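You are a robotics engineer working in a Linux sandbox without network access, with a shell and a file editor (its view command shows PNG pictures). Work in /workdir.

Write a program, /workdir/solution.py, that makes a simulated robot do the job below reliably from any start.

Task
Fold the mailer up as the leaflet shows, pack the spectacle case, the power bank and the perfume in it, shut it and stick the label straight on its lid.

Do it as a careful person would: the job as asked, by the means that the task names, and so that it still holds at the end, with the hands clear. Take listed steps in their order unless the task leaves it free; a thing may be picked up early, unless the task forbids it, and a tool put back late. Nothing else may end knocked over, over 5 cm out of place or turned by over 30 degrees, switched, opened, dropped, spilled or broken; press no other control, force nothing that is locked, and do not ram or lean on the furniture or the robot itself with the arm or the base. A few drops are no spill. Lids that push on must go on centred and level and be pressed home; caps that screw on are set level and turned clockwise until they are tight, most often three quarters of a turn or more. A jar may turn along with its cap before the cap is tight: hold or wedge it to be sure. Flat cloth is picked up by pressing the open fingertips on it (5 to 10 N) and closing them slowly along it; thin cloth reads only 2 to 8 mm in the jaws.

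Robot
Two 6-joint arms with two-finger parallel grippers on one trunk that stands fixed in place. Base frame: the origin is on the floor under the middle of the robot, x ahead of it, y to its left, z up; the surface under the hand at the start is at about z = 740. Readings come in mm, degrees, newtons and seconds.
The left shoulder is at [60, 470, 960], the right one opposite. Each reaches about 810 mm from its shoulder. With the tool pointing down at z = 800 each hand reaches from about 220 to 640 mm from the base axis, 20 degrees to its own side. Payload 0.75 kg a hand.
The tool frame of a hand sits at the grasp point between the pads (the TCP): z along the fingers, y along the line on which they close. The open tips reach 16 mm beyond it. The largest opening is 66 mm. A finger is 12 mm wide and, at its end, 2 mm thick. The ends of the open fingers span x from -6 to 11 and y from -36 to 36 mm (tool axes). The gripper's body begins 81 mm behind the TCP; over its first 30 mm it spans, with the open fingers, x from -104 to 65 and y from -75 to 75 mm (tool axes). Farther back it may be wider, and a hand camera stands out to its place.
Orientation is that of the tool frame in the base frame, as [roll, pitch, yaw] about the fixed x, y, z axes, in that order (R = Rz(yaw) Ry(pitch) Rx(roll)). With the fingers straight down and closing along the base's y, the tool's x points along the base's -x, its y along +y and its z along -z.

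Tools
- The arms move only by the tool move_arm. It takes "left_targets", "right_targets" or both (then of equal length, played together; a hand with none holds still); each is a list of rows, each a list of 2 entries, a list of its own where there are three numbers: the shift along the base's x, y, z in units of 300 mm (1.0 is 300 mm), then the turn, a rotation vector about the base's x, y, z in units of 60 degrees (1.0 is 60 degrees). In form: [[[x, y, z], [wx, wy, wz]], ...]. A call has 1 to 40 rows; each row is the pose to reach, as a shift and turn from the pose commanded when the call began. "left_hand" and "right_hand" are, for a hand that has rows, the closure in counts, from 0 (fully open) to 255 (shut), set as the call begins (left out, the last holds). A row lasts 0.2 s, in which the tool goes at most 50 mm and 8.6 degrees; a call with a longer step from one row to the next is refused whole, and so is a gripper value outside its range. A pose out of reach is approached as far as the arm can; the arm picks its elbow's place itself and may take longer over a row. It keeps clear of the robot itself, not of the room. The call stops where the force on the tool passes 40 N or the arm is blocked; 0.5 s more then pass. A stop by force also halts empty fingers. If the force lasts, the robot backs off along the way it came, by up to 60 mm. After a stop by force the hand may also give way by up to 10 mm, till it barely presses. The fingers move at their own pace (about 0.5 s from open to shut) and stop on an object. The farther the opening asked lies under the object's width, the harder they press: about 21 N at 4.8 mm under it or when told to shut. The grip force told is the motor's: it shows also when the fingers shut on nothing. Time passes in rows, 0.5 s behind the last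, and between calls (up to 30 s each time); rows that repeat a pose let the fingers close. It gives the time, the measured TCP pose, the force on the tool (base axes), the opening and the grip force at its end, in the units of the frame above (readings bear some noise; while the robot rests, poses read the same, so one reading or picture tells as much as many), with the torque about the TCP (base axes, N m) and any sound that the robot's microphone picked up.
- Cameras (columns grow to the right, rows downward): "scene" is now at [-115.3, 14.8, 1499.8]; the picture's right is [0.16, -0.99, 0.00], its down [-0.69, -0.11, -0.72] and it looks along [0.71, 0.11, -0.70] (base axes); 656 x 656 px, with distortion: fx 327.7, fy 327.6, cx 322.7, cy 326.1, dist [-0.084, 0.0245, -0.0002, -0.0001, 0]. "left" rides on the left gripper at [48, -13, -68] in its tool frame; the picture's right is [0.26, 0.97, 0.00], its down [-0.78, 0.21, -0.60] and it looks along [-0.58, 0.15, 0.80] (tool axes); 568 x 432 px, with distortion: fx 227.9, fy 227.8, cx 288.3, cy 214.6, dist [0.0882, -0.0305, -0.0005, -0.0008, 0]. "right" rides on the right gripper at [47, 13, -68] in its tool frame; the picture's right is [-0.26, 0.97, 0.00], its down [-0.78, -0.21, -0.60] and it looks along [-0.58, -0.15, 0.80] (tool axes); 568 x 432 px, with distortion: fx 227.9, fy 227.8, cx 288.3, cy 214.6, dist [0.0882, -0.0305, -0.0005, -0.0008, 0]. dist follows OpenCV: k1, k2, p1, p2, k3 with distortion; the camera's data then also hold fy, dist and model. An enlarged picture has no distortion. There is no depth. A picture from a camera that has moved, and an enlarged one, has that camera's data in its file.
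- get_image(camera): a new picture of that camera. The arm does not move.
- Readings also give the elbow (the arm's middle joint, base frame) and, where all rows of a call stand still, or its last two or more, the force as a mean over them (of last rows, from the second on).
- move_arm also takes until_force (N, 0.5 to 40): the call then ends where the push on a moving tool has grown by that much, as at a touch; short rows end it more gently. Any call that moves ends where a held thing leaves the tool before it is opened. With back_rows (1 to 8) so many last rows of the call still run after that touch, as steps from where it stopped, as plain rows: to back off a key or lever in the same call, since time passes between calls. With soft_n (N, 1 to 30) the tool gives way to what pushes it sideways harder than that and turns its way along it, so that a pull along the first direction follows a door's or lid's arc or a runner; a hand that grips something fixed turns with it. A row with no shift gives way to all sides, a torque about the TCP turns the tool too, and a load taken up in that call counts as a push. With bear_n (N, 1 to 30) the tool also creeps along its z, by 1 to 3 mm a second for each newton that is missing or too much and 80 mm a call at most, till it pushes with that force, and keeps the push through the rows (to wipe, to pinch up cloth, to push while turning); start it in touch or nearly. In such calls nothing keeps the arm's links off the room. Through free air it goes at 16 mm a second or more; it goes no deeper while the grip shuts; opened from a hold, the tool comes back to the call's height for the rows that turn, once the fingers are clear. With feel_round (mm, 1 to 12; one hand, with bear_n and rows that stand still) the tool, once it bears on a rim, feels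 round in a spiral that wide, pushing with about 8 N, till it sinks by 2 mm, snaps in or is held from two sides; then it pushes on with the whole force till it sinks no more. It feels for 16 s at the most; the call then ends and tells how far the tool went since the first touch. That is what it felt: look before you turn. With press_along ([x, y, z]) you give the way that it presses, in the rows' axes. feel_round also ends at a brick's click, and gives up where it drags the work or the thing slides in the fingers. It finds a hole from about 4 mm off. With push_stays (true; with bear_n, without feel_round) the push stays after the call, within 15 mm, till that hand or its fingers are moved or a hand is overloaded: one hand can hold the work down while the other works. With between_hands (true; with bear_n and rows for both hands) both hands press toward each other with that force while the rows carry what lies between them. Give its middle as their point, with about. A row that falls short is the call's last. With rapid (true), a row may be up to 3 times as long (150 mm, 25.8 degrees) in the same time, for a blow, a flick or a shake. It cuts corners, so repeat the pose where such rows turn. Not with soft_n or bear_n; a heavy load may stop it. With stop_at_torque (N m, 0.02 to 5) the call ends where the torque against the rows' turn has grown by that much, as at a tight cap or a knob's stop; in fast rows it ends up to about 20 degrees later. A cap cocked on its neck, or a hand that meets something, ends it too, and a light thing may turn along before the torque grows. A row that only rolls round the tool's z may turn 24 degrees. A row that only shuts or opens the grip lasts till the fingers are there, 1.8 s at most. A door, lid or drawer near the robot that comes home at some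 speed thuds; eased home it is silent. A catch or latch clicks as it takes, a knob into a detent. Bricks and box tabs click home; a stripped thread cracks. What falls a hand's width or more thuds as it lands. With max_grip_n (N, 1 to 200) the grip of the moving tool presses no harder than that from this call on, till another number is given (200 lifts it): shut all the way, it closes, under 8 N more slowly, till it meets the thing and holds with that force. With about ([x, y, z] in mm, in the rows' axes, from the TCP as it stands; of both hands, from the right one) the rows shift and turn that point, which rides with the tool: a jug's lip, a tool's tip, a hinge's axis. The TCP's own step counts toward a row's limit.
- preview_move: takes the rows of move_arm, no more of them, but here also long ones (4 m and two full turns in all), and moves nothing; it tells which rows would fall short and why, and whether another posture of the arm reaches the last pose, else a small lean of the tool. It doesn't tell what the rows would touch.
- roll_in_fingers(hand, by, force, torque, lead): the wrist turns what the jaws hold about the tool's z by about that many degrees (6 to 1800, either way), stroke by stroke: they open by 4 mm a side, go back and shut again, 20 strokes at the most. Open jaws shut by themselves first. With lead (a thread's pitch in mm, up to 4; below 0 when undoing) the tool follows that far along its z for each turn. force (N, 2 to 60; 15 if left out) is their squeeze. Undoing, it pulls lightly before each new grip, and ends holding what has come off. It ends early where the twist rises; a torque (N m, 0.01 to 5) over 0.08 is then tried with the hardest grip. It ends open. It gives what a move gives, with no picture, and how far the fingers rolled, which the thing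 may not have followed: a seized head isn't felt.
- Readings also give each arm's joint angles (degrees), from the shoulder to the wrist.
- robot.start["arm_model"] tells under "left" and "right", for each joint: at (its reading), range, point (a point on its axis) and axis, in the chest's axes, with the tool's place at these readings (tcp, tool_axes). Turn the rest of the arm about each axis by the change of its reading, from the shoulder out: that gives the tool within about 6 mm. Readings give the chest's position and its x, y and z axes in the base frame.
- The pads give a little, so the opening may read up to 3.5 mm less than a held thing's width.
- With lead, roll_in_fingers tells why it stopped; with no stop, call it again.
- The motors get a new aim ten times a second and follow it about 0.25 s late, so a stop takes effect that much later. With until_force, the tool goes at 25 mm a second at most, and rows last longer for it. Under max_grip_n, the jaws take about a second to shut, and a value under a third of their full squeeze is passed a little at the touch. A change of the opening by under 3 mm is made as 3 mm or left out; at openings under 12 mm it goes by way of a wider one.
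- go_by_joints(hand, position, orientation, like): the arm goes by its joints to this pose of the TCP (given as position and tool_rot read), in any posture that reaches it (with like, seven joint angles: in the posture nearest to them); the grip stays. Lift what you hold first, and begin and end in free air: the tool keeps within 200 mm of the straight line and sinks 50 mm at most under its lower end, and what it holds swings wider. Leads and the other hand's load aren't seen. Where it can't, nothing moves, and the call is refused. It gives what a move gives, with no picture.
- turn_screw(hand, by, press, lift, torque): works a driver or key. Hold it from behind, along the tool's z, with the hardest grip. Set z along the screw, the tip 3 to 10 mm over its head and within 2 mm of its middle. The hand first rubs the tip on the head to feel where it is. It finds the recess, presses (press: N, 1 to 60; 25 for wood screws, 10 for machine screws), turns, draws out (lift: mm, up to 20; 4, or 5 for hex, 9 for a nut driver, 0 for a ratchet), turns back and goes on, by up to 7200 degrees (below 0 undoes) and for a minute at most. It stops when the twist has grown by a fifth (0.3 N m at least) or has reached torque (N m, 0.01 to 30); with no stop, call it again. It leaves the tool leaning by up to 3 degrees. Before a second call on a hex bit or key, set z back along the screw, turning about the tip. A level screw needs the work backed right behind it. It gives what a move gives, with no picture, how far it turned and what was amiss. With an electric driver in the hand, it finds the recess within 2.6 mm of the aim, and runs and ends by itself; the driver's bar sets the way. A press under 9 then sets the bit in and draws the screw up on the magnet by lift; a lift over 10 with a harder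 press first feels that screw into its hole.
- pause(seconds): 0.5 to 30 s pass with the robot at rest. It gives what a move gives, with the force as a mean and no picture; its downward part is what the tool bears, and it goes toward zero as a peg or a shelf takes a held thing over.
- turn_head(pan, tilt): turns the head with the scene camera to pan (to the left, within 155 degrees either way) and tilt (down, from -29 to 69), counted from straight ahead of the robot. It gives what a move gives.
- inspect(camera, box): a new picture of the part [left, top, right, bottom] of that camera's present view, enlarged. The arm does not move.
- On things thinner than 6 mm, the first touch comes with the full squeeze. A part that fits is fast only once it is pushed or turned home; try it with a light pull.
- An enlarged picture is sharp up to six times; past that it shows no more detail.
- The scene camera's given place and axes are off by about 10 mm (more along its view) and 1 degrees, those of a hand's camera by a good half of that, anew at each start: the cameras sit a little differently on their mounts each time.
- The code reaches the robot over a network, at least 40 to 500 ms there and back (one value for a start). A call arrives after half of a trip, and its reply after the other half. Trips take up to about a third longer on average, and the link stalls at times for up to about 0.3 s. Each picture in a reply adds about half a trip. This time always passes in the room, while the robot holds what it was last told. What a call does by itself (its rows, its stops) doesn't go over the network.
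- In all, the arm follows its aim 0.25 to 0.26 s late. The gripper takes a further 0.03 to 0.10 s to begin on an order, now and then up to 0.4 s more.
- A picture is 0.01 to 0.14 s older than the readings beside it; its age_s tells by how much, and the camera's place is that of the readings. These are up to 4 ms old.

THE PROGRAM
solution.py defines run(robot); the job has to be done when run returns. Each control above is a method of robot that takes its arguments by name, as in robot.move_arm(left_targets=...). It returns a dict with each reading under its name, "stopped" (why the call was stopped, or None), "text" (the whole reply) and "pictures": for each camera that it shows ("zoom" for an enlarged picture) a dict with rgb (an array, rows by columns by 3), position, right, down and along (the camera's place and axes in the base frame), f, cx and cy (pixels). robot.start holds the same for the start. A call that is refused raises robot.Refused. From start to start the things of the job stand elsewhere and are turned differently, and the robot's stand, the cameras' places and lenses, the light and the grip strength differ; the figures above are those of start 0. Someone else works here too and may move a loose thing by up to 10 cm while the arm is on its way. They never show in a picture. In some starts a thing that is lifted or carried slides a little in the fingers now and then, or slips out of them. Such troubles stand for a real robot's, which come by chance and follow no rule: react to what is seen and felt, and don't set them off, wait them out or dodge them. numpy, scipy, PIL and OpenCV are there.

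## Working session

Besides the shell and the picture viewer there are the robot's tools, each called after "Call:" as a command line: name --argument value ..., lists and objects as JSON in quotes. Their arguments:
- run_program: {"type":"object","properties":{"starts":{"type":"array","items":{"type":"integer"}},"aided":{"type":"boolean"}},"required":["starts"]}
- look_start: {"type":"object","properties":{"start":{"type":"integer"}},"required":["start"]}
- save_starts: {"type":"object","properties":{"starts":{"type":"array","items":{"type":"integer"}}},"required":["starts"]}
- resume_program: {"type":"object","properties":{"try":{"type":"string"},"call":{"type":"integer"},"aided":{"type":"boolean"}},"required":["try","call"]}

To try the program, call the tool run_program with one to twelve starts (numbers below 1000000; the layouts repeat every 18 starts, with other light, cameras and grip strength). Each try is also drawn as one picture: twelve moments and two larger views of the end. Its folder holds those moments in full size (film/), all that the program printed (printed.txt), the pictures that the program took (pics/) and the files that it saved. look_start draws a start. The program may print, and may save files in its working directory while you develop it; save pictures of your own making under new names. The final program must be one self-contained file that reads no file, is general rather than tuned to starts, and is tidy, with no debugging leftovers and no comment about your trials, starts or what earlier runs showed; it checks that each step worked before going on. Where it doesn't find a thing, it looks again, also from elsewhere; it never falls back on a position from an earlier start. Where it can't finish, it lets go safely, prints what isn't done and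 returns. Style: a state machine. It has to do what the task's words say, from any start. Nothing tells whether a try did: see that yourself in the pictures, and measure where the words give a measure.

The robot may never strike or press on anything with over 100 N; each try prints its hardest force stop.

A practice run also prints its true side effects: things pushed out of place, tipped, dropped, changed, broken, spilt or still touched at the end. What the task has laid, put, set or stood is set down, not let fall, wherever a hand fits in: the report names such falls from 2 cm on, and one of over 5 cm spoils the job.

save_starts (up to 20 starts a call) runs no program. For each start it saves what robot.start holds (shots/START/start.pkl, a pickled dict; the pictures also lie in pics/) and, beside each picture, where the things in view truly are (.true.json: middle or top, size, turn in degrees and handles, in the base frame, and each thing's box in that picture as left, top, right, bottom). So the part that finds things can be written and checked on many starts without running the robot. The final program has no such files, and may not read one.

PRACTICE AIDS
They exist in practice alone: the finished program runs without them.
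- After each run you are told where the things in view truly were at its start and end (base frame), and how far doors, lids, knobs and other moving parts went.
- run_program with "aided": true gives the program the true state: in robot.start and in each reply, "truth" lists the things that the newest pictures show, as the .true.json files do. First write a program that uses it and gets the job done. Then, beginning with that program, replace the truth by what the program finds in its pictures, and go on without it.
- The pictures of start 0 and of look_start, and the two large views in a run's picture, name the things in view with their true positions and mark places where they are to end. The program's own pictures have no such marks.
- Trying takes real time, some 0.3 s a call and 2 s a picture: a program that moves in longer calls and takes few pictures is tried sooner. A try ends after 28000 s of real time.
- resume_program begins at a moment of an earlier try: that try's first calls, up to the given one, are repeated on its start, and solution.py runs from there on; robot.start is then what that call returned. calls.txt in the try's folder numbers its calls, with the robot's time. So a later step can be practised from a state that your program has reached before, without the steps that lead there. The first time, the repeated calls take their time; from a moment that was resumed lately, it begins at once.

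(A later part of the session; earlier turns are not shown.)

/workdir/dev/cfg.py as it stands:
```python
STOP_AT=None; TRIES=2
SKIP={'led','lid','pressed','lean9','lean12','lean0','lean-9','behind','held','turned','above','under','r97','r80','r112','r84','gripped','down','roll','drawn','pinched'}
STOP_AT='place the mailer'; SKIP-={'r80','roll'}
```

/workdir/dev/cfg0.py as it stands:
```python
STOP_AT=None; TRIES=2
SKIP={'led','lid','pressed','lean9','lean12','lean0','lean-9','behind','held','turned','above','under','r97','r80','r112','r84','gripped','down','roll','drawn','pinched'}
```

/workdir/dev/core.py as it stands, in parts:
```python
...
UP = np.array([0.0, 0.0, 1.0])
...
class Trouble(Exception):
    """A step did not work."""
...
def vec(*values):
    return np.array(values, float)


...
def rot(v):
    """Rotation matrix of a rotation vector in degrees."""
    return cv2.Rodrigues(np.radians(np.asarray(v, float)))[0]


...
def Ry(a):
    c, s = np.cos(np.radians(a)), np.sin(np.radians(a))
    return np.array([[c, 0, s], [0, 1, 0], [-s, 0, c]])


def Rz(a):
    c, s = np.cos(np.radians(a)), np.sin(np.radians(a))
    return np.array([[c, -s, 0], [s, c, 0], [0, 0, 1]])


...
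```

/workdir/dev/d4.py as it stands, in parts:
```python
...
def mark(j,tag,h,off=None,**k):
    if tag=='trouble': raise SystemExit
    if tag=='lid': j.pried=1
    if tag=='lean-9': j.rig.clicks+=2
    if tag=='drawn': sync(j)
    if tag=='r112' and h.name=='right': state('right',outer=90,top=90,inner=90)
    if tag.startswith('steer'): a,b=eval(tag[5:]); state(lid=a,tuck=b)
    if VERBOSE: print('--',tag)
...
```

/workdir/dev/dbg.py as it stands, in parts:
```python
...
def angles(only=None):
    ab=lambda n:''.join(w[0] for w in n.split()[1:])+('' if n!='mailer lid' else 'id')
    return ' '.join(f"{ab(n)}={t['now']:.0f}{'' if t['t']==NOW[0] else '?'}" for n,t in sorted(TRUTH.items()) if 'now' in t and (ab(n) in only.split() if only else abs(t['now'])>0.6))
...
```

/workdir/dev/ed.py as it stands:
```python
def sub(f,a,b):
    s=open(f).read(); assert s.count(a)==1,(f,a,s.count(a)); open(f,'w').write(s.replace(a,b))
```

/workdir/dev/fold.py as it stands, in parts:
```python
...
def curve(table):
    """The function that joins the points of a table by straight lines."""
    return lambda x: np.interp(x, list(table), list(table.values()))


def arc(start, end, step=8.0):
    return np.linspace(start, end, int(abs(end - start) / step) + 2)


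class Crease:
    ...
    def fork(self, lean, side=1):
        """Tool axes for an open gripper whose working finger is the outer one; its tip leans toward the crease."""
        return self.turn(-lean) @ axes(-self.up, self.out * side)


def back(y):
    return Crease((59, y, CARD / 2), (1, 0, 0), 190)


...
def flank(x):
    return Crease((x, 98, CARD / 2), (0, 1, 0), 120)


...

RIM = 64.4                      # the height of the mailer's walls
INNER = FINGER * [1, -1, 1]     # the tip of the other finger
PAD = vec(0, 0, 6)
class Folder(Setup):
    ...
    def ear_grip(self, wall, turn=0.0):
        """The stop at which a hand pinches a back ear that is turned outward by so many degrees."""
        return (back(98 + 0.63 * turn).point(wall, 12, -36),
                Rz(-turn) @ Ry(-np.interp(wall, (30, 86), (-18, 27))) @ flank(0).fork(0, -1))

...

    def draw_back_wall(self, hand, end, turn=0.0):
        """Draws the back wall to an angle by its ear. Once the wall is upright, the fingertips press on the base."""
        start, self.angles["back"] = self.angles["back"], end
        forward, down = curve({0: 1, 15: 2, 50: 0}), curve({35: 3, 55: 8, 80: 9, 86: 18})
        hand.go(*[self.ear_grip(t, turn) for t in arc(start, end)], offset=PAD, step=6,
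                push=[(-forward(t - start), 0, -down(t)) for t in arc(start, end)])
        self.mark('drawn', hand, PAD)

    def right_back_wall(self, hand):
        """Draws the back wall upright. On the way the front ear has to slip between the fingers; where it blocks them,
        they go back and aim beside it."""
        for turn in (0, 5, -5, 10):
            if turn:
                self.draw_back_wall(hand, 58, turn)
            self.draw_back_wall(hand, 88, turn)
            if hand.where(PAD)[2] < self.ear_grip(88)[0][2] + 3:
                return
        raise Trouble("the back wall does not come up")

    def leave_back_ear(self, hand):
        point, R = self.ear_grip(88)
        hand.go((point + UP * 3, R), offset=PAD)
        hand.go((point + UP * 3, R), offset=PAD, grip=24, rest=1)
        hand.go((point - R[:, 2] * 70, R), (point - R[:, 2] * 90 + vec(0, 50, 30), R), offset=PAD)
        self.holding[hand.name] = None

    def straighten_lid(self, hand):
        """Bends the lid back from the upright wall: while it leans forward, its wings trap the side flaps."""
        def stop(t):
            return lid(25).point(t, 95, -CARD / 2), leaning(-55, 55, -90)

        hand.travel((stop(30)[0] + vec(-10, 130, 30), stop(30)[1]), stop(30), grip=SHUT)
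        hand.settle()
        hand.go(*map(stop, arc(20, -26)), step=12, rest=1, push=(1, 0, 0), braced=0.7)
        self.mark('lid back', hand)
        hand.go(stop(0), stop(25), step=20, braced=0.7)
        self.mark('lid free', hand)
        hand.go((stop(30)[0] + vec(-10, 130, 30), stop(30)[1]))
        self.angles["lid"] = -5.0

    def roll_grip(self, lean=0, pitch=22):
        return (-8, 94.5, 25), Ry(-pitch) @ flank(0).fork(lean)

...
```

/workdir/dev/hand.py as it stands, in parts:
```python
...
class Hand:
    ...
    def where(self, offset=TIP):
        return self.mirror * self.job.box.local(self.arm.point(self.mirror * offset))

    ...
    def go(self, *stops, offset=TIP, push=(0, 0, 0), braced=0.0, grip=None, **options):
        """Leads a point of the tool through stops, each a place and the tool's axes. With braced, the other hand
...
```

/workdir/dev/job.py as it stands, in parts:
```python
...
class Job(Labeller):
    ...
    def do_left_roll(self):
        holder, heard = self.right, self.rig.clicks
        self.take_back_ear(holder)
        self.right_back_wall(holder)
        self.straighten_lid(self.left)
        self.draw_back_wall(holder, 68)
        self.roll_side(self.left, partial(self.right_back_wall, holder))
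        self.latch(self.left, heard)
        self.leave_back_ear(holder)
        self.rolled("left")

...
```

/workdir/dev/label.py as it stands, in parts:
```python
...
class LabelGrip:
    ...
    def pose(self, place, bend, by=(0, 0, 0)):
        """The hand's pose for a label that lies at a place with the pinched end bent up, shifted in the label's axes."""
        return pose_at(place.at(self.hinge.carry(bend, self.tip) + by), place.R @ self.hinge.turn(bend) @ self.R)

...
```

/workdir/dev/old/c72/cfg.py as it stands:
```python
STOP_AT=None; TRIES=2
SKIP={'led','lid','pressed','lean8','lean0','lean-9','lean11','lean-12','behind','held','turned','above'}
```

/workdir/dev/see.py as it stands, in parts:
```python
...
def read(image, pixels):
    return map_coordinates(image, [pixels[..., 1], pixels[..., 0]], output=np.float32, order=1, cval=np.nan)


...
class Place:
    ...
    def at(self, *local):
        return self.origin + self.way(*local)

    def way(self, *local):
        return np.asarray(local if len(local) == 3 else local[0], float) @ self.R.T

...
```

```bash
cd /workdir/dev && python3 - <<'E'
from ed import sub
sub('fold.py','''        return (back(98 + 0.63 * turn).point(wall, 12, -36),
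                Rz(-turn) @ Ry(-np.interp(wall, (30, 86), (-18, 27))) @ flank(0).fork(0, -1))''',
'''        return (back(98 + 0.63 * turn).point(wall, 18, -36),
                Rz(-turn) @ Ry(-np.interp(wall, (30, 92), (-18, 32))) @ flank(0).fork(0, -1))''')
s=open('fold.py').read()
a=s.index('    def draw_back_wall'); b=s.index('    def roll_grip'); c=s.index('    def straighten_lid')
s=s[:a]+'''    def draw_back_wall(self, hand, end, turn=0.0):
        """Draws the back wall to an angle by its ear."""
        start, self.angles["back"] = self.angles["back"], end
        forward, down = curve({0: 1, 15: 2, 50: 0}), curve({35: 3, 55: 8, 84: 9, 92: 16})
        hand.go(*[self.ear_grip(t, turn) for t in arc(start, end)], offset=PAD, step=6, rest=1,
                push=[(-forward(t - start), 0, -down(t)) for t in arc(start, end)])
        self.mark('drawn', hand, PAD)

    def seat_back_ear(self, hand):
        """Draws the back wall up till its ear stands on the base. On the way the front ear has to slip between the
        fingers; where it blocks them, they go back and aim beside it."""
        for turn in (0, 5, -5, 10):
            if turn:
                self.draw_back_wall(hand, 58, turn)
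            self.draw_back_wall(hand, EAR_SEATED, turn)
            if hand.where(PAD)[2] < self.ear_grip(EAR_SEATED)[0][2] + 4.5:
                return
        raise Trouble("the back wall does not come up")

    def right_back_wall(self, hand):
        """Sets the back wall just short of upright: any farther, the inner wall catches on it."""
        self.seat_back_ear(hand)
        (p, R), hinge, turn = hand.arm.pose(), self.box.at(back(0).origin), rot(self.box.way(0, 5, 0))
        self.rig.go(hand.name, (hinge + turn @ (p - hinge), turn @ R), turn=2, rest=1, push=-8 * UP)
        self.angles["back"] = EAR_SEATED - 5
        self.mark('eased', hand, PAD)

    def leave_back_ear(self, hand):
        point, R = self.ear_grip(self.angles["back"])
        self.rig.go(hand.name, hand.arm.aim, grip=24, rest=2)
        hand.go((point - R[:, 2] * 70, R), (point - R[:, 2] * 90 + vec(0, 50, 30), R), offset=PAD)
        self.holding[hand.name] = None

'''+s[c:]
s=s.replace('''RIM = 64.4 ''','''EAR_SEATED = 92.0               # the back wall's angle when its ears stand on the base
RIM = 64.4 ''')
s=s.replace('arc(20, -26)','arc(20, -19)').replace("self.angles[\"lid\"] = -5.0","self.angles[\"lid\"] = -4.0")
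open('fold.py','w').write(s)
sub('job.py','''        self.right_back_wall(holder)
        self.straighten_lid''','''        self.seat_back_ear(holder)
        self.straighten_lid''')
E
python3 d4.py | sed -n '/## raise the left flap/,/## raise the right/p' | cut -c1-170; (cat cfg0.py; echo "STOP_AT='place the mailer'; SKIP-={'drawn'}") > cfg.py; ./b.sh 082_start16:11 082_start24:11
```

```text
## raise the left flap
raise_side:1399 l n=7 [-10. 212.  23.] [ 20.  38.  98.  46.  51. -28.] items=-6
raise_side:1408 l n=24 [-13.  30.  85.] [44. 34. 91. 44. 40. -5.] other=18
raise_side:1408 r n=24 [-59. -43.  23.] [ 56.  34. 101.  19.  22. 146.] other=18
## roll the left wall
straighten_lid:1467 l n=12 [ 90.  25. 155.] [40. 35. 86. 72. 26.  1.] l.lid/finger=-7 l.tuck/rail=-16 l.wing/rail=-8
straighten_lid:1469 l n=5 [ 19.  25. 150.] [ 44.  26. 104.  94.  22. -20.] l.tuck/finger=-8
draw_back_wall:1431 r n=6 [ 35. -98.  22.] [  52.   39.   88.  -16.   49. -102.] r.lid/cam=-11 r.tuck/wrist=4 r.wing/cam=-10
roll_side:1491 l n=2 [-10.  79.  40.] [ 49.  33. 101.  -1.  21.  32.] l.inner/rail=-9
## raise the right flap
resume 082_start16 call 284
resume 082_start24 call 298
```

```bash
cd /workdir/dev && cat cfg.py && cat b.sh && ls && wc -l *.py
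```

```text
STOP_AT=None; TRIES=2
SKIP={'led','lid','pressed','lean9','lean12','lean0','lean-9','behind','held','turned','above','under','r97','r80','r112','r84','gripped','down','roll','drawn','pinched'}
STOP_AT='place the mailer'; SKIP-={'drawn'}
#!/bin/bash
# b.sh [RUN ckname startN]
cd /workdir/dev; CK="$*" ./mk.sh core.py see.py model.py goods.py shape.py hand.py job0.py fold.py pack.py shut.py label.py job.py dbg.py dev_st.py cfg.py main.py
b.sh
cal.pkl
cfg.py
cfg0.py
core.py
d1.py
d2.py
d3.py
d4.py
dbg.py
dev_st.py
dry.py
e1.py
e10.py
e11.py
e12.py
e13.py
e14.py
e15.py
e16.py
e17.py
e18.py
e19.py
e2.py
e20.py
e21.py
e22.py
e23.py
e24.py
e25.py
e26.py
e27.py
e28.py
e29.py
e3.py
e30.py
e31.py
e32.py
e33.py
e4.py
e5.py
e6.py
e7.py
e8.py
e9.py
ed.py
f.sh
fold.py
fold_v1.py
goods.py
hand.py
job.py
job0.py
label.py
lib.py
lib0.py
main.py
mk.sh
model.py
model_v1.py
more.txt
o.sh
old
opt.py
ov.py
pack.py
s.sh
see.py
shape.py
shut.py
shut_v1.py
shut_v2.py
t1.py
t10.py
t11.py
t12.py
t13.py
t14.py
t15.py
t16.py
t17.py
t18.py
t19.py
t2.py
t20.py
t21.py
t22.py
t23.py
t24.py
t25.py
t26.py
t27.py
t28.py
t29.py
t3.py
t30.py
t31.py
t32.py
t33.py
t34.py
t35.py
t36.py
t37.py
t38.py
t39.py
t4.py
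t40.py
t41.py
t42.py
t43.py
t44.py
t45.py
t46.py
t5.py
t50.py
t6.py
t7.py
t8.py
t9.py
v.py
vis0.py
w.sh
     3 cfg.py
     2 cfg0.py
   392 core.py
     7 d1.py
    25 d2.py
    16 d3.py
    35 d4.py
    72 dbg.py
    21 dev_st.py
    86 dry.py
    20 e1.py
    29 e10.py
    28 e11.py
    26 e12.py
    21 e13.py
    37 e14.py
    17 e15.py
     8 e16.py
    12 e17.py
    17 e18.py
    21 e19.py
    23 e2.py
     6 e20.py
     8 e21.py
     9 e22.py
    22 e23.py
    17 e24.py
    27 e25.py
    15 e26.py
     8 e27.py
    19 e28.py
    11 e29.py
    31 e3.py
     9 e30.py
    29 e31.py
    29 e32.py
    11 e33.py
    31 e4.py
    27 e5.py
    27 e6.py
    18 e7.py
    23 e8.py
    19 e9.py
     2 ed.py
   422 fold.py
   163 fold_v1.py
   105 goods.py
    57 hand.py
   278 job.py
   117 job0.py
   213 label.py
    15 lib.py
   113 lib0.py
    26 main.py
    31 model.py
    31 model_v1.py
    39 opt.py
     7 ov.py
   198 pack.py
   238 see.py
   165 shape.py
   109 shut.py
    83 shut_v1.py
    97 shut_v2.py
    34 t1.py
     7 t10.py
    11 t11.py
     7 t12.py
    14 t13.py
    14 t14.py
    10 t15.py
    22 t16.py
    19 t17.py
    19 t18.py
    11 t19.py
    15 t2.py
    13 t20.py
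    15 t21.py
    23 t22.py
     9 t23.py
     9 t24.py
    12 t25.py
    34 t26.py
    32 t27.py
    14 t28.py
    21 t29.py
     7 t3.py
    28 t30.py
     5 t31.py
    21 t32.py
    16 t33.py
     7 t34.py
     8 t35.py
    14 t36.py
     4 t37.py
    20 t38.py
    10 t39.py
    31 t4.py
     8 t40.py
    10 t41.py
    12 t42.py
    15 t43.py
    18 t44.py
    14 t45.py
     4 t46.py
    27 t5.py
    17 t50.py
    23 t6.py
    38 t7.py
    33 t8.py
    31 t9.py
    24 v.py
    41 vis0.py
  4674 total
```

```bash
cd /workdir/dev && cat fold.py
```

```text
# ---------------------------------------------------------------- folding

def curve(table):
    """The function that joins the points of a table by straight lines."""
    return lambda x: np.interp(x, list(table), list(table.values()))


def arc(start, end, step=8.0):
    return np.linspace(start, end, int(abs(end - start) / step) + 2)


class Crease:
    """A point on a crease, with the way out along the unfolded panel, that panel's inner normal and the crease's length."""

    def __init__(self, origin, out, length, up=UP):
        self.origin, self.out, self.length, self.up = vec(*origin), vec(*out), length, vec(*up)

    def turn(self, angle):
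        return rot(np.cross(self.out, self.up) * angle)

    def point(self, angle, radius, behind=0.0):
        """A point of the folded panel, or this far behind its middle plane."""
        return self.origin + self.turn(angle) @ (self.out * radius - self.up * behind)

    def carry(self, angle, point):
        return self.origin + (point - self.origin) @ self.turn(angle).T

    def polar(self, point):
        """The angle and the radius at which a point lies."""
        out, up = (point - self.origin) @ self.out, (point - self.origin) @ self.up
        return vec(np.degrees(np.arctan2(up, out)), np.hypot(out, up))

    def force(self, angle, radius, inward=0.0):
        """The force that folds the panel on, together with one toward the crease."""
        return self.turn(angle) @ (self.up * self.length * (0.5 + angle / 140) / radius - self.out * inward)

    def fork(self, lean, side=1):
        """Tool axes for an open gripper whose working finger is the outer one; its tip leans toward the crease."""
        return self.turn(-lean) @ axes(-self.up, self.out * side)


def back(y):
    return Crease((59, y, CARD / 2), (1, 0, 0), 190)


def front(y):
    return Crease((-59, y, CARD / 2), (-1, 0, 0), 190)


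def flank(x):
    return Crease((x, 98, CARD / 2), (0, 1, 0), 120)


def lid(y=0.0):
    return Crease((60, y, RIM), UP, 173, up=(-1, 0, 0))


EAR_SEATED = 92.0               # the back wall's angle when its ears stand on the base
RIM = 64.4                      # the height of the mailer's walls
INNER = FINGER * [1, -1, 1]     # the tip of the other finger
PAD = vec(0, 0, 6)


class Folder(Setup):
    """Folds the blank up."""

    def __init__(self, robot):
        super().__init__(robot)
        self.left, self.right = self.hands = [Hand(self, name) for name in HANDS]
        self.holding = dict.fromkeys(HANDS)     # the part of the mailer that each hand has hold of

    def drag(self, goal):
        """Slides the mailer to a place with a hand on each side flap."""
        rig, start = self.rig, self.box
        R, spot = leaning(-60, 12), vec(40 if self.angles["back"] < 10 else 24, 140, CARD + 2)

        def both(point, force=0.0, **options):
            rig.move({hand.name: [hand.pose(point, R)] for hand in self.hands},
                     push=dict.fromkeys(HANDS, -force * UP), **options)

        rig.move({hand.name: rig.by_joints(hand.name, hand.pose(spot + vec(0, 30, 90), R)) for hand in self.hands},
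                 grip=dict.fromkeys(HANDS, SHUT))
        both(spot + UP * 6)
        both(spot, 6, step=4)
        by = vec(*(goal.origin - start.origin)[:2], goal.angle - start.angle)
        paths = {name: [] for name in HANDS}
        for share in np.linspace(0.25, 1, 4):
            self.box = start.changed(by * [share, min(1, 2 * share), share])
            for hand in self.hands:
                paths[hand.name].append(hand.pose(spot, R))
        rig.move(paths, step=10, push={name: -7 * UP + 5 * unit(paths[name][-1][0] - self.arms[name].aim[0])
                                       for name in HANDS})
        both(spot, 4)
        say('   dragged', *[hand.where() for hand in self.hands])
        rig.move({hand.name: [hand.pose(hand.where() + vec(-4, 0, 10), R)] for hand in self.hands}, step=6)
        both(spot + vec(-5, 50, 100))

    def clear(self, *hands):
        """Takes hands out of the scene camera's way."""
        self.rig.move({hand.name: self.rig.by_joints(hand.name, pose_at(vec(self.box.origin[0] - 20, SIDE[hand.name] * 300, 900),
                                                                        Rz(SIDE[hand.name] * -90) @ Ry(-20) @ DOWN @ Rz(SIDE[hand.name] * -90)))
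                       for hand in hands or self.hands})

    def pry(self, hand, crease, radius, pinch, height, slant=0.0, side=1):
        """Raises a flat panel by pressing a fingertip against its edge, whose normal is turned by slant. Gives the
        height to which the edge came along."""
        normal, finger = Rz(slant) @ crease.out, FINGER * [1, side, 1]

        def stop(t, out=1.0, up=0.0):
            point = crease.point(t, radius) + crease.turn(t) @ normal * out
            return point + UP * (level - CARD / 2 + up), Rz(slant) @ crease.fork(15 - 0.2 * t, side)

        def outside():
            point = hand.where(finger) + UP * (CARD / 2 - level)
            t = crease.polar(point)[0]
            return (point - crease.point(t, radius)) @ crease.turn(t) @ normal

        level, log = 0.5, []
        hand.travel(stop(0, 7, 70), stop(0, 7, 8), offset=finger, grip=OPEN)
        hand.settle(finger)
        hand.go(stop(0, 7), offset=finger, push=-4 * UP, step=4)
        level, edge = hand.where(finger)[2], outside()
        log.append((level, edge))
        for force in (4, 7, 10, 13):
            hand.go(stop(0, 0), offset=finger, push=-force * normal - (3 + force / 6) * UP, step=3, braced=0.75)
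            edge, before = outside(), edge
            log.append((hand.where(finger)[2], edge))
            if force > 4 and edge < 3.5 and before - edge < 0.8:
                break
        level, reached = min(level, hand.where(finger)[2]), 0.0
        for lift in (0, 2, 5, 10, *range(14, height + 30, 4)):
            t = np.degrees(np.arcsin(min(lift, reached + 10) / radius))
            lifting = (crease.force(t, radius) + UP * (1.5 + 0.5 * max(0, lift - reached - 10))) * min(1, lift / 6)
            hand.go(stop(t, edge), offset=finger, step=9, braced=0.85, push=lifting - crease.turn(t) @ normal * pinch)
            log.append((hand.where(finger)[2], outside()))
            if outside() < edge - 10:
                break
            reached = hand.where(finger)[2] - level
            if reached > height:
                break
        say('   pry', ' '.join(f'{z:.1f}/{o:.1f}' for z, o in log))
        self.mark('pried', hand, finger)
        hand.go(stop(t, 3), stop(t * 0.6, 14), offset=finger, step=12, braced=0.7)
        return reached

    def sweep(self, hand, crease, start, end, radius, tool, inward, run_up):
        """Slips a fingertip under a panel that has been pried up, or behind one that stands beyond the starting angle,
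        and folds the panel on. The fingertip's radius and the tool's axes go by the angle."""
        finger, level = INNER, 0.0

        def stop(t, out=0.0, up=0.0):
            point = crease.point(t, radius(t) + out, min(3, t / 5))
            return (*point[:2], max(point[2], level) + up), tool(t)

        if start:
            hand.travel(stop(start, 0, 70), stop(start), offset=finger, grip=OPEN)
        else:
            hand.travel(stop(0, run_up, 20), stop(0, run_up, 6), offset=finger, grip=OPEN)
            hand.go(stop(0, run_up, -1), offset=finger, push=-4 * UP, step=4)
            level = hand.where(finger)[2] + 2.4
            hand.go(stop(0, run_up), offset=finger)
            hand.settle(finger)
            say('   level', level - 2.4, hand.where(finger))
            level += 0.8
            hand.go(stop(0), offset=finger, step=8, push=UP)
        self.mark('under', hand, finger)
        hand.go(*map(stop, arc(start, end)), offset=finger, step=radius(end) / 7, rest=1, braced=0.7,
                push=[crease.force(t, radius(t), np.interp(t, (25, 50), (inward, 0))) for t in arc(start, end)])
        self.mark('swept', hand, finger)
        return stop

    # The back wall

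    def lift_lid(self):
        self.right.hold(100, 55, leaning(-70, 40, 165), force=20)
        self.pry(self.left, Crease((122, 110, CARD / 2), (1, 0, 0), 173), 100.6, 10, 40, 20, side=-1)
        self.right.let_go(40)
        self.mark('lid', self.left, INNER)

    def raise_back_wall(self):
        hand, crease = self.left, back(102)
        turn, pitch, lean = curve({15: 20, 50: 0}), curve({35: 40, 110: 10}), curve({5: 8, 45: 37})
        self.right.hold(-30, -5, leaning(-82, 40, 165), force=16)
        stop = self.sweep(hand, crease, 0, 120, curve({0: 146, 32: 133, 75: 103}),
                          lambda t: Rz(turn(t)) @ Ry(pitch(t)) @ leaning(-90, lean(t), 180), 0, 24)
        hand.go(*map(stop, arc(120, 40, 14)[1:]), offset=INNER, step=30, braced=0.7)
        self.rig.shift(hand.name, self.box.way(15, 70, 5))
        self.right.let_go()

    # The front wall

    def wall_grip(self):
        """The stop at which a hand pinches the upright front wall."""
        return front(43).point(90, 22), leaning(-90, 24, 180)

    def hold_base(self):
        if self.holding["right"] != "base":
            self.right.hold(40, 50, leaning(-96, 31, -135), force=20)
            self.holding["right"] = "base"

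    def lift_front_wall(self):
        self.hold_base()
        self.pry(self.left, front(-25), 62.5, 12, 35, side=-1)

    def raise_front_wall(self):
        hand, crease = self.left, front(22)
        R = crease.turn(-20) @ leaning(-90, 15)
        self.hold_base()
        stop = self.sweep(hand, crease, 25 if self.angles["front"] > 50 else 0, 140,
                          curve({0: 57, 30: 52, 64: 48, 140: 48, 170: 52}), lambda t: R, 4, 12)
        for t, force in ((152, 12), (160, 17), (163, 20), (165, 23), (166, 26)):
            hand.go(stop(t), offset=INNER, step=5, push=-force * UP, rest=1)
            self.mark('pressed', hand, INNER)
            if np.linalg.norm(hand.arm.force) > 27:
                break
        hand.go(*map(stop, arc(160, 75, 16)), offset=INNER, step=14, braced=0.7)
        hand.rise(130)
        self.right.let_go(130)
        self.holding["right"] = None

    def take_front_wall(self, hand):
        """Pinches the front wall and presses it down; if the other hand had it, that one lets go."""
        point, R = self.wall_grip()
        if self.holding[hand.name] != "front":
            hand.travel((point - R[:, 2] * 70, R), (point, R), grip=30)
            hand.settle()
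            self.rig.grip(hand.name, SHUT)
            self.holding[hand.name] = "front"
        hand.go((point, R), push=-14 * UP)
        for other in self.hands:
            if other is not hand and self.holding[other.name] == "front":
                self.leave_front_wall(other)

    def leave_front_wall(self, hand):
        point, R = self.wall_grip()
        hand.go((point, R))
        hand.go((point, R), grip=48, rest=2)
        hand.go((point + vec(0, 10, 60), R), (point + vec(0, 40, 130), R))
        self.holding[hand.name] = None

    # The ears

    def fold_front_ear(self, hand, gap):
        """Leads the ear round with the inner finger and squeezes it against the wall."""
        crease, R = Crease((-59, 95, 30), (0, 1, 0), 57, up=(1, 0, 0)), leaning(-90, 24)
        start = crease.point(-65, 42)
        hand.travel((start + UP * 70, R), (start, R), offset=FINGER, grip=OPEN)
        hand.go(*[(crease.point(t, 37), R) for t in arc(-60, 140, 16)], offset=FINGER, step=12)
        self.mark('led', hand, FINGER)
        hand.go(((-55, 64, 30), R), grip=gap, rest=2 if gap > 12 else 5, step=8)
        self.mark('squeezed', hand)
        hand.go(*[(crease.point(t, 37), R) for t in arc(140, 60, 20)], (crease.point(60, 37) + UP * 70, R), offset=FINGER,
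                grip=OPEN, step=16)
        hand.go(((-20, 180, 120), R))

    def fold_back_ear(self, hand, rest):
        """Sweeps the ear up and over with the outer finger, following the wall as it gives."""
        wall, radius = curve({0: rest, 40: rest + 5, 90: rest, 170: rest - 8}), curve({0: 47, 40: 42, 90: 36, 170: 38})

        def crease(t):
            return Crease(back(95).point(wall(t), 26), (0, 1, 0), 57, up=back(0).turn(wall(t)) @ UP)

        def stop(t, by=(0, 0, 0)):
            return crease(t).point(t, radius(t), 4) + by, Ry(-14) @ flank(0).fork(curve({0: 25, 90: 10, 170: 18})(t))

        low = 6 - stop(0)[0][2]
        hand.travel(stop(0, (0, 20, 80)), stop(0, (0, 15, low)), offset=FINGER, grip=OPEN)
        hand.settle(FINGER)
        hand.go(stop(0, (0, 0, low)), offset=FINGER, step=10)
        self.mark('under', hand, FINGER)
        hand.go(*map(stop, arc(0, 162, 12)), offset=FINGER, step=7, rest=1, push=[crease(t).force(t, 40) for t in arc(0, 162, 12)])
        self.mark('over', hand, FINGER)
        hand.go(*map(stop, arc(162, 70, 20)), stop(70, (0, 10, 70)), offset=FINGER, step=16)
        hand.go(stop(70, (-20, 100, 70)), offset=FINGER)

    # The side walls

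    def carry(self, hand, stop, goal, force=14.0):
        """Slides the mailer to a place by the hand that pinches it."""
        hand.go(stop, push=-2 * UP)
        self.box = goal
        hand.go(stop, step=18, turn=5, push=-2 * UP)
        hand.go(stop, push=-force * UP)

    def raise_side(self, hand, holder, held, tilted, pitch, meanwhile):
        """While the holder tilts the mailer, gets the outer finger under the side flap; then curls the flap up and over,
        and pins the mailer down by it for a while."""
        def stop(y, z, lean=34):
            return (-10, y, z), Ry(-np.interp(y, (120, 200), (pitch, 0))) @ flank(0).fork(lean)

        holder.go(tilted, step=12)
        hand.travel(stop(243, 70, 28), stop(240, 4), offset=FINGER, grip=OPEN)
        hand.settle(FINGER)
        hand.go(stop(222, 4), stop(214, 11), offset=FINGER, step=7)
        self.mark('under', hand, FINGER)
        holder.go(held, step=10, turn=4)
        holder.go(held, push=-14 * UP)
        self.mark('down', hand, FINGER)
        way = [(200, 36), (182, 64), (152, 90), (118, 102), (85, 99), (66, 86), (58, 66)]
        push = [(0, -1.5, 1), (0, -1.5, 1), (0, -1.5, 0), (0, -2, 0), (0, -2, -1), (0, -1.5, -2), (0, 0, -3)]
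        hand.go(*[stop(*point) for point in way], offset=FINGER, step=11, push=push, braced=0.7)
        self.mark('curled', hand, FINGER)
        meanwhile()
        hand.go(*[stop(*point) for point in way[-2:1:-1]], stop(165, 150), offset=FINGER, step=22)

    def ear_grip(self, wall, turn=0.0):
        """The stop at which a hand pinches a back ear that is turned outward by so many degrees."""
        return (back(98 + 0.63 * turn).point(wall, 18, -36),
                Rz(-turn) @ Ry(-np.interp(wall, (30, 92), (-18, 32))) @ flank(0).fork(0, -1))

    def take_back_ear(self, hand):
        if self.holding[hand.name] != "ear":
            point, R = self.ear_grip(self.angles["back"])
            hand.travel((point - R[:, 2] * 90, R), (point, R), offset=PAD, grip=30)
            hand.settle(PAD)
            self.rig.grip(hand.name, SHUT)
            self.holding[hand.name] = "ear"
            self.mark('took ear', hand, PAD)

    def draw_back_wall(self, hand, end, turn=0.0):
        """Draws the back wall to an angle by its ear."""
        start, self.angles["back"] = self.angles["back"], end
        forward, down = curve({0: 1, 15: 2, 50: 0}), curve({35: 3, 55: 8, 84: 9, 92: 16})
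        hand.go(*[self.ear_grip(t, turn) for t in arc(start, end)], offset=PAD, step=6, rest=1,
                push=[(-forward(t - start), 0, -down(t)) for t in arc(start, end)])
        self.mark('drawn', hand, PAD)

    def seat_back_ear(self, hand):
        """Draws the back wall up till its ear stands on the base. On the way the front ear has to slip between the
        fingers; where it blocks them, they go back and aim beside it."""
        for turn in (0, 5, -5, 10):
            if turn:
                self.draw_back_wall(hand, 58, turn)
            self.draw_back_wall(hand, EAR_SEATED, turn)
            if hand.where(PAD)[2] < self.ear_grip(EAR_SEATED)[0][2] + 4.5:
                return
        raise Trouble("the back wall does not come up")

    def right_back_wall(self, hand):
        """Sets the back wall just short of upright: any farther, the inner wall catches on it."""
        self.seat_back_ear(hand)
        (p, R), hinge, turn = hand.arm.pose(), self.box.at(back(0).origin), rot(self.box.way(0, 5, 0))
        self.rig.go(hand.name, (hinge + turn @ (p - hinge), turn @ R), turn=2, rest=1, push=-8 * UP)
        self.angles["back"] = EAR_SEATED - 5
        self.mark('eased', hand, PAD)

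    def leave_back_ear(self, hand):
        point, R = self.ear_grip(self.angles["back"])
        self.rig.go(hand.name, hand.arm.aim, grip=24, rest=2)
        hand.go((point - R[:, 2] * 70, R), (point - R[:, 2] * 90 + vec(0, 50, 30), R), offset=PAD)
        self.holding[hand.name] = None

    def straighten_lid(self, hand):
        """Bends the lid back from the upright wall: while it leans forward, its wings trap the side flaps."""
        def stop(t):
            return lid(25).point(t, 95, -CARD / 2), leaning(-55, 55, -90)

        hand.travel((stop(30)[0] + vec(-10, 130, 30), stop(30)[1]), stop(30), grip=SHUT)
        hand.settle()
        hand.go(*map(stop, arc(20, -19)), step=12, rest=1, push=(1, 0, 0), braced=0.7)
        self.mark('lid back', hand)
        hand.go(stop(0), stop(25), step=20, braced=0.7)
        self.mark('lid free', hand)
        hand.go((stop(30)[0] + vec(-10, 130, 30), stop(30)[1]))
        self.angles["lid"] = -4.0

    def roll_grip(self, lean=0, pitch=22):
        return (-8, 94.5, 25), Ry(-pitch) @ flank(0).fork(lean)

    def roll_side(self, hand, raise_wall):
        """Rolls the inner wall over with the far finger while the near one backs the outer wall, and squeezes."""
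        def stop(y, z, lean):
            return (-10, y, z), Ry(-22) @ flank(0).fork(lean)

        hand.travel(stop(172, 150, 36), stop(170, 92, 36), offset=INNER, grip=OPEN)
        hand.go(stop(135, 97, 38), stop(112, 101, 40), offset=INNER, step=11, push=(0, -1.5, 0), braced=0.7)
        self.mark('r112', hand, INNER)
        raise_wall()
        for y, z, push in ((80, 97, (0, -2, -1)), (62, 84, (0, -1.5, -2)), (84, 72, (0, -1, -4)), (62, 80, (0, -1.5, -2))):
            hand.go(stop(y, z, 42), offset=INNER, step=11, push=push, braced=0.7)
            self.mark(f'r{z}', hand, INNER)
        for near, far in (((100, 43), (54, 64)), ((100, 35), (58, 45)), ((100, 28), (69, 30)), ((100, 22), (82, 21))):
            across = vec(*near) - far
            hand.go(stop(*(vec(*near) + far) / 2, np.degrees(np.arctan2(-across[1], across[0]))),
                    grip=np.linalg.norm(across), step=10, push=-3 * UP, braced=0.7)
            self.mark('roll', hand)
        hand.go(self.roll_grip(), grip=SHUT, rest=3)
        self.mark('squeezed', hand)

    def take_roll(self, hand):
        if self.holding[hand.name] != "roll":
            point, R = self.roll_grip()
            hand.travel((point - R[:, 2] * 80 + vec(0, 50, 10), R), (point - R[:, 2] * 65, R), (point, R), grip=36)
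            hand.settle()
            self.rig.grip(hand.name, SHUT)
            hand.go((point, R), push=-8 * UP)
            self.holding[hand.name] = "roll"

    def leave_roll(self, hand):
        point, R = self.roll_grip()
        hand.go((point, R))
        hand.go((point, R), grip=30, rest=1)
        hand.go((point - R[:, 2] * 65, R), (point - R[:, 2] * 80 + vec(0, 50, 10), R))
        self.holding[hand.name] = None

    def latch(self, hand, heard):
        """Rocks the pinched roll till its tabs click. Leaning out lifts them over the base; where they hang too high
        already, the jaws lean out loosely and take a new grip. Leaning in then sinks the tabs into their slots."""
        for lean in (9, 12, 12):
            if hand.arm.gap < 9.2:
                hand.go(self.roll_grip(), grip=20, rest=1)
                hand.go(self.roll_grip(lean), turn=3)
            for angle, down in ((lean, 0), (0, 4), (-9, 12), (0, 8)):
                hand.go(self.roll_grip(angle), grip=SHUT, rest=2, turn=3, push=-down * UP)
                self.mark(f'lean{angle}', hand)
                if self.rig.clicks >= heard + 2:
                    hand.go(self.roll_grip(), turn=3, push=-8 * UP)
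                    self.holding[hand.name] = "roll"
                    return
        raise Trouble(f"the {hand.name} wall's tabs do not click")
```

Call:
resume_program --try "082_start16" --call 284 --aided true

```text
start 16: the program ran to its end; ended at 719 s after 111 calls; force stops 0; side effects: none; picture: runs/088_start16/film.png
truly, at the start (base frame, mm): mailer middle [349.0, 13.0, 741.0], turned -66.0 degrees; spectacle case middle [306.0, 339.0, 753.0], turned 79.0 degrees; mailer inside top [353.0, 15.0, 743.0], turned -66.0 degrees; power bank middle [329.0, 466.0, 750.0], turned -4.0 degrees; perfume middle [436.0, 431.0, 753.0], turned 30.0 degrees; label middle [488.0, -305.0, 815.0], turned -113.0 degrees; mailer right outer wall middle [402.0, -106.0, 741.0], turned to -0.0 degrees (shut 90.0, open 0.0); mailer front wall middle [267.0, -23.0, 741.0], turned to 0.0 degrees (shut 90.0, open 0.0); mailer right front ear middle [316.0, -134.0, 741.0], turned to -0.0 degrees (shut 90.0, open 0.0); mailer right wall top middle [416.0, -138.0, 741.0], turned to 0.0 degrees (shut 90.0, open 0.0); mailer back wall middle [432.0, 50.0, 741.0], turned to -0.0 degrees (shut 90.0, open 0.0); mailer right back ear middle [480.0, -62.0, 741.0], turned to 0.0 degrees (shut 90.0, open 0.0); mailer right inner wall middle [429.0, -169.0, 741.0], turned to 0.0 degrees (shut 90.0, open 0.0); mailer left outer wall middle [297.0, 132.0, 741.0], turned to -0.0 degrees (shut 90.0, open 0.0); mailer left front ear middle [219.0, 88.0, 741.0], turned to -0.0 degrees (shut 90.0, open 0.0); mailer left back ear middle [382.0, 160.0, 741.0], turned to 0.0 degrees (shut 90.0, open 0.0)
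truly, at the end (base frame, mm): mailer middle [374.0, -20.0, 742.0], turned -97.0 degrees; spectacle case middle [306.0, 339.0, 753.0], turned 79.0 degrees; mailer inside top [378.0, -20.0, 743.0], turned -97.0 degrees; power bank middle [329.0, 466.0, 750.0], turned -4.0 degrees; perfume middle [436.0, 431.0, 753.0], turned 30.0 degrees; label middle [488.0, -305.0, 815.0], turned -113.0 degrees; mailer right inner wall middle [350.0, -218.0, 742.0], turned to -0.0 degrees (shut 90.0, open 0.0); label feeder middle [534.0, -324.0, 777.0], turned -113.0 degrees; mailer right wall top middle [354.0, -184.0, 742.0], turned to 0.2 degrees (shut 90.0, open 0.0); mailer left wall top middle [390.0, 118.0, 794.0], turned to 38.5 degrees (shut 90.0, open 0.0); mailer right lid wing middle [509.0, -147.0, 822.0], turned to 0.1 degrees (shut 90.0, open 0.0); mailer right back ear middle [426.0, -123.0, 781.0], turned to 86.9 degrees (shut 90.0, open 0.0); mailer right outer wall middle [358.0, -149.0, 742.0], turned to 0.2 degrees (shut 90.0, open 0.0); mailer right front ear middle [326.0, -119.0, 773.0], turned to 69.3 degrees (shut 90.0, open 0.0); mailer left inner wall middle [387.0, 89.0, 809.0], turned to 67.6 degrees (shut 90.0, open 0.0); mailer left outer wall middle [388.0, 98.0, 766.0], turned to 50.4 degrees (shut 90.0, open 0.0)
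truly, parts that move: mailer right outer wall turns from 90 (shut) to 0 (open) degrees: -0 at the start, -0 to 1.3 on the way, 0.2 at the end; mailer front wall turns from 90 (shut) to 0 (open) degrees: 0 at the start, 0 to 161.7 on the way, 88 at the end; mailer right front ear turns from 90 (shut) to 0 (open) degrees: -0 at the start, -78.9 to 160.1 on the way, 69.3 at the end; mailer right wall top turns from 90 (shut) to 0 (open) degrees: 0 at the start, 0 to 0.3 on the way, 0.2 at the end; mailer back wall turns from 90 (shut) to 0 (open) degrees: -0 at the start, -0 to 97.1 on the way, 42.3 at the end; mailer right back ear turns from 90 (shut) to 0 (open) degrees: 0 at the start, -1.2 to 161.2 on the way, 86.9 at the end; mailer right inner wall turns from 90 (shut) to 0 (open) degrees: 0 at the start, 0 to 0 on the way, -0 at the end; mailer left outer wall turns from 90 (shut) to 0 (open) degrees: -0 at the start, -0.8 to 90.5 on the way, 50.4 at the end
Stopped, as the back wall does not come up. Not done: roll the left wall, raise the right flap, roll the right wall, place the mailer, pack the power bank, pack the perfume, pack the spectacle case, fold the left wing, fold the right wing, fold the tuck, shut the lid, peel the label, lay the label, press the label on.
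```

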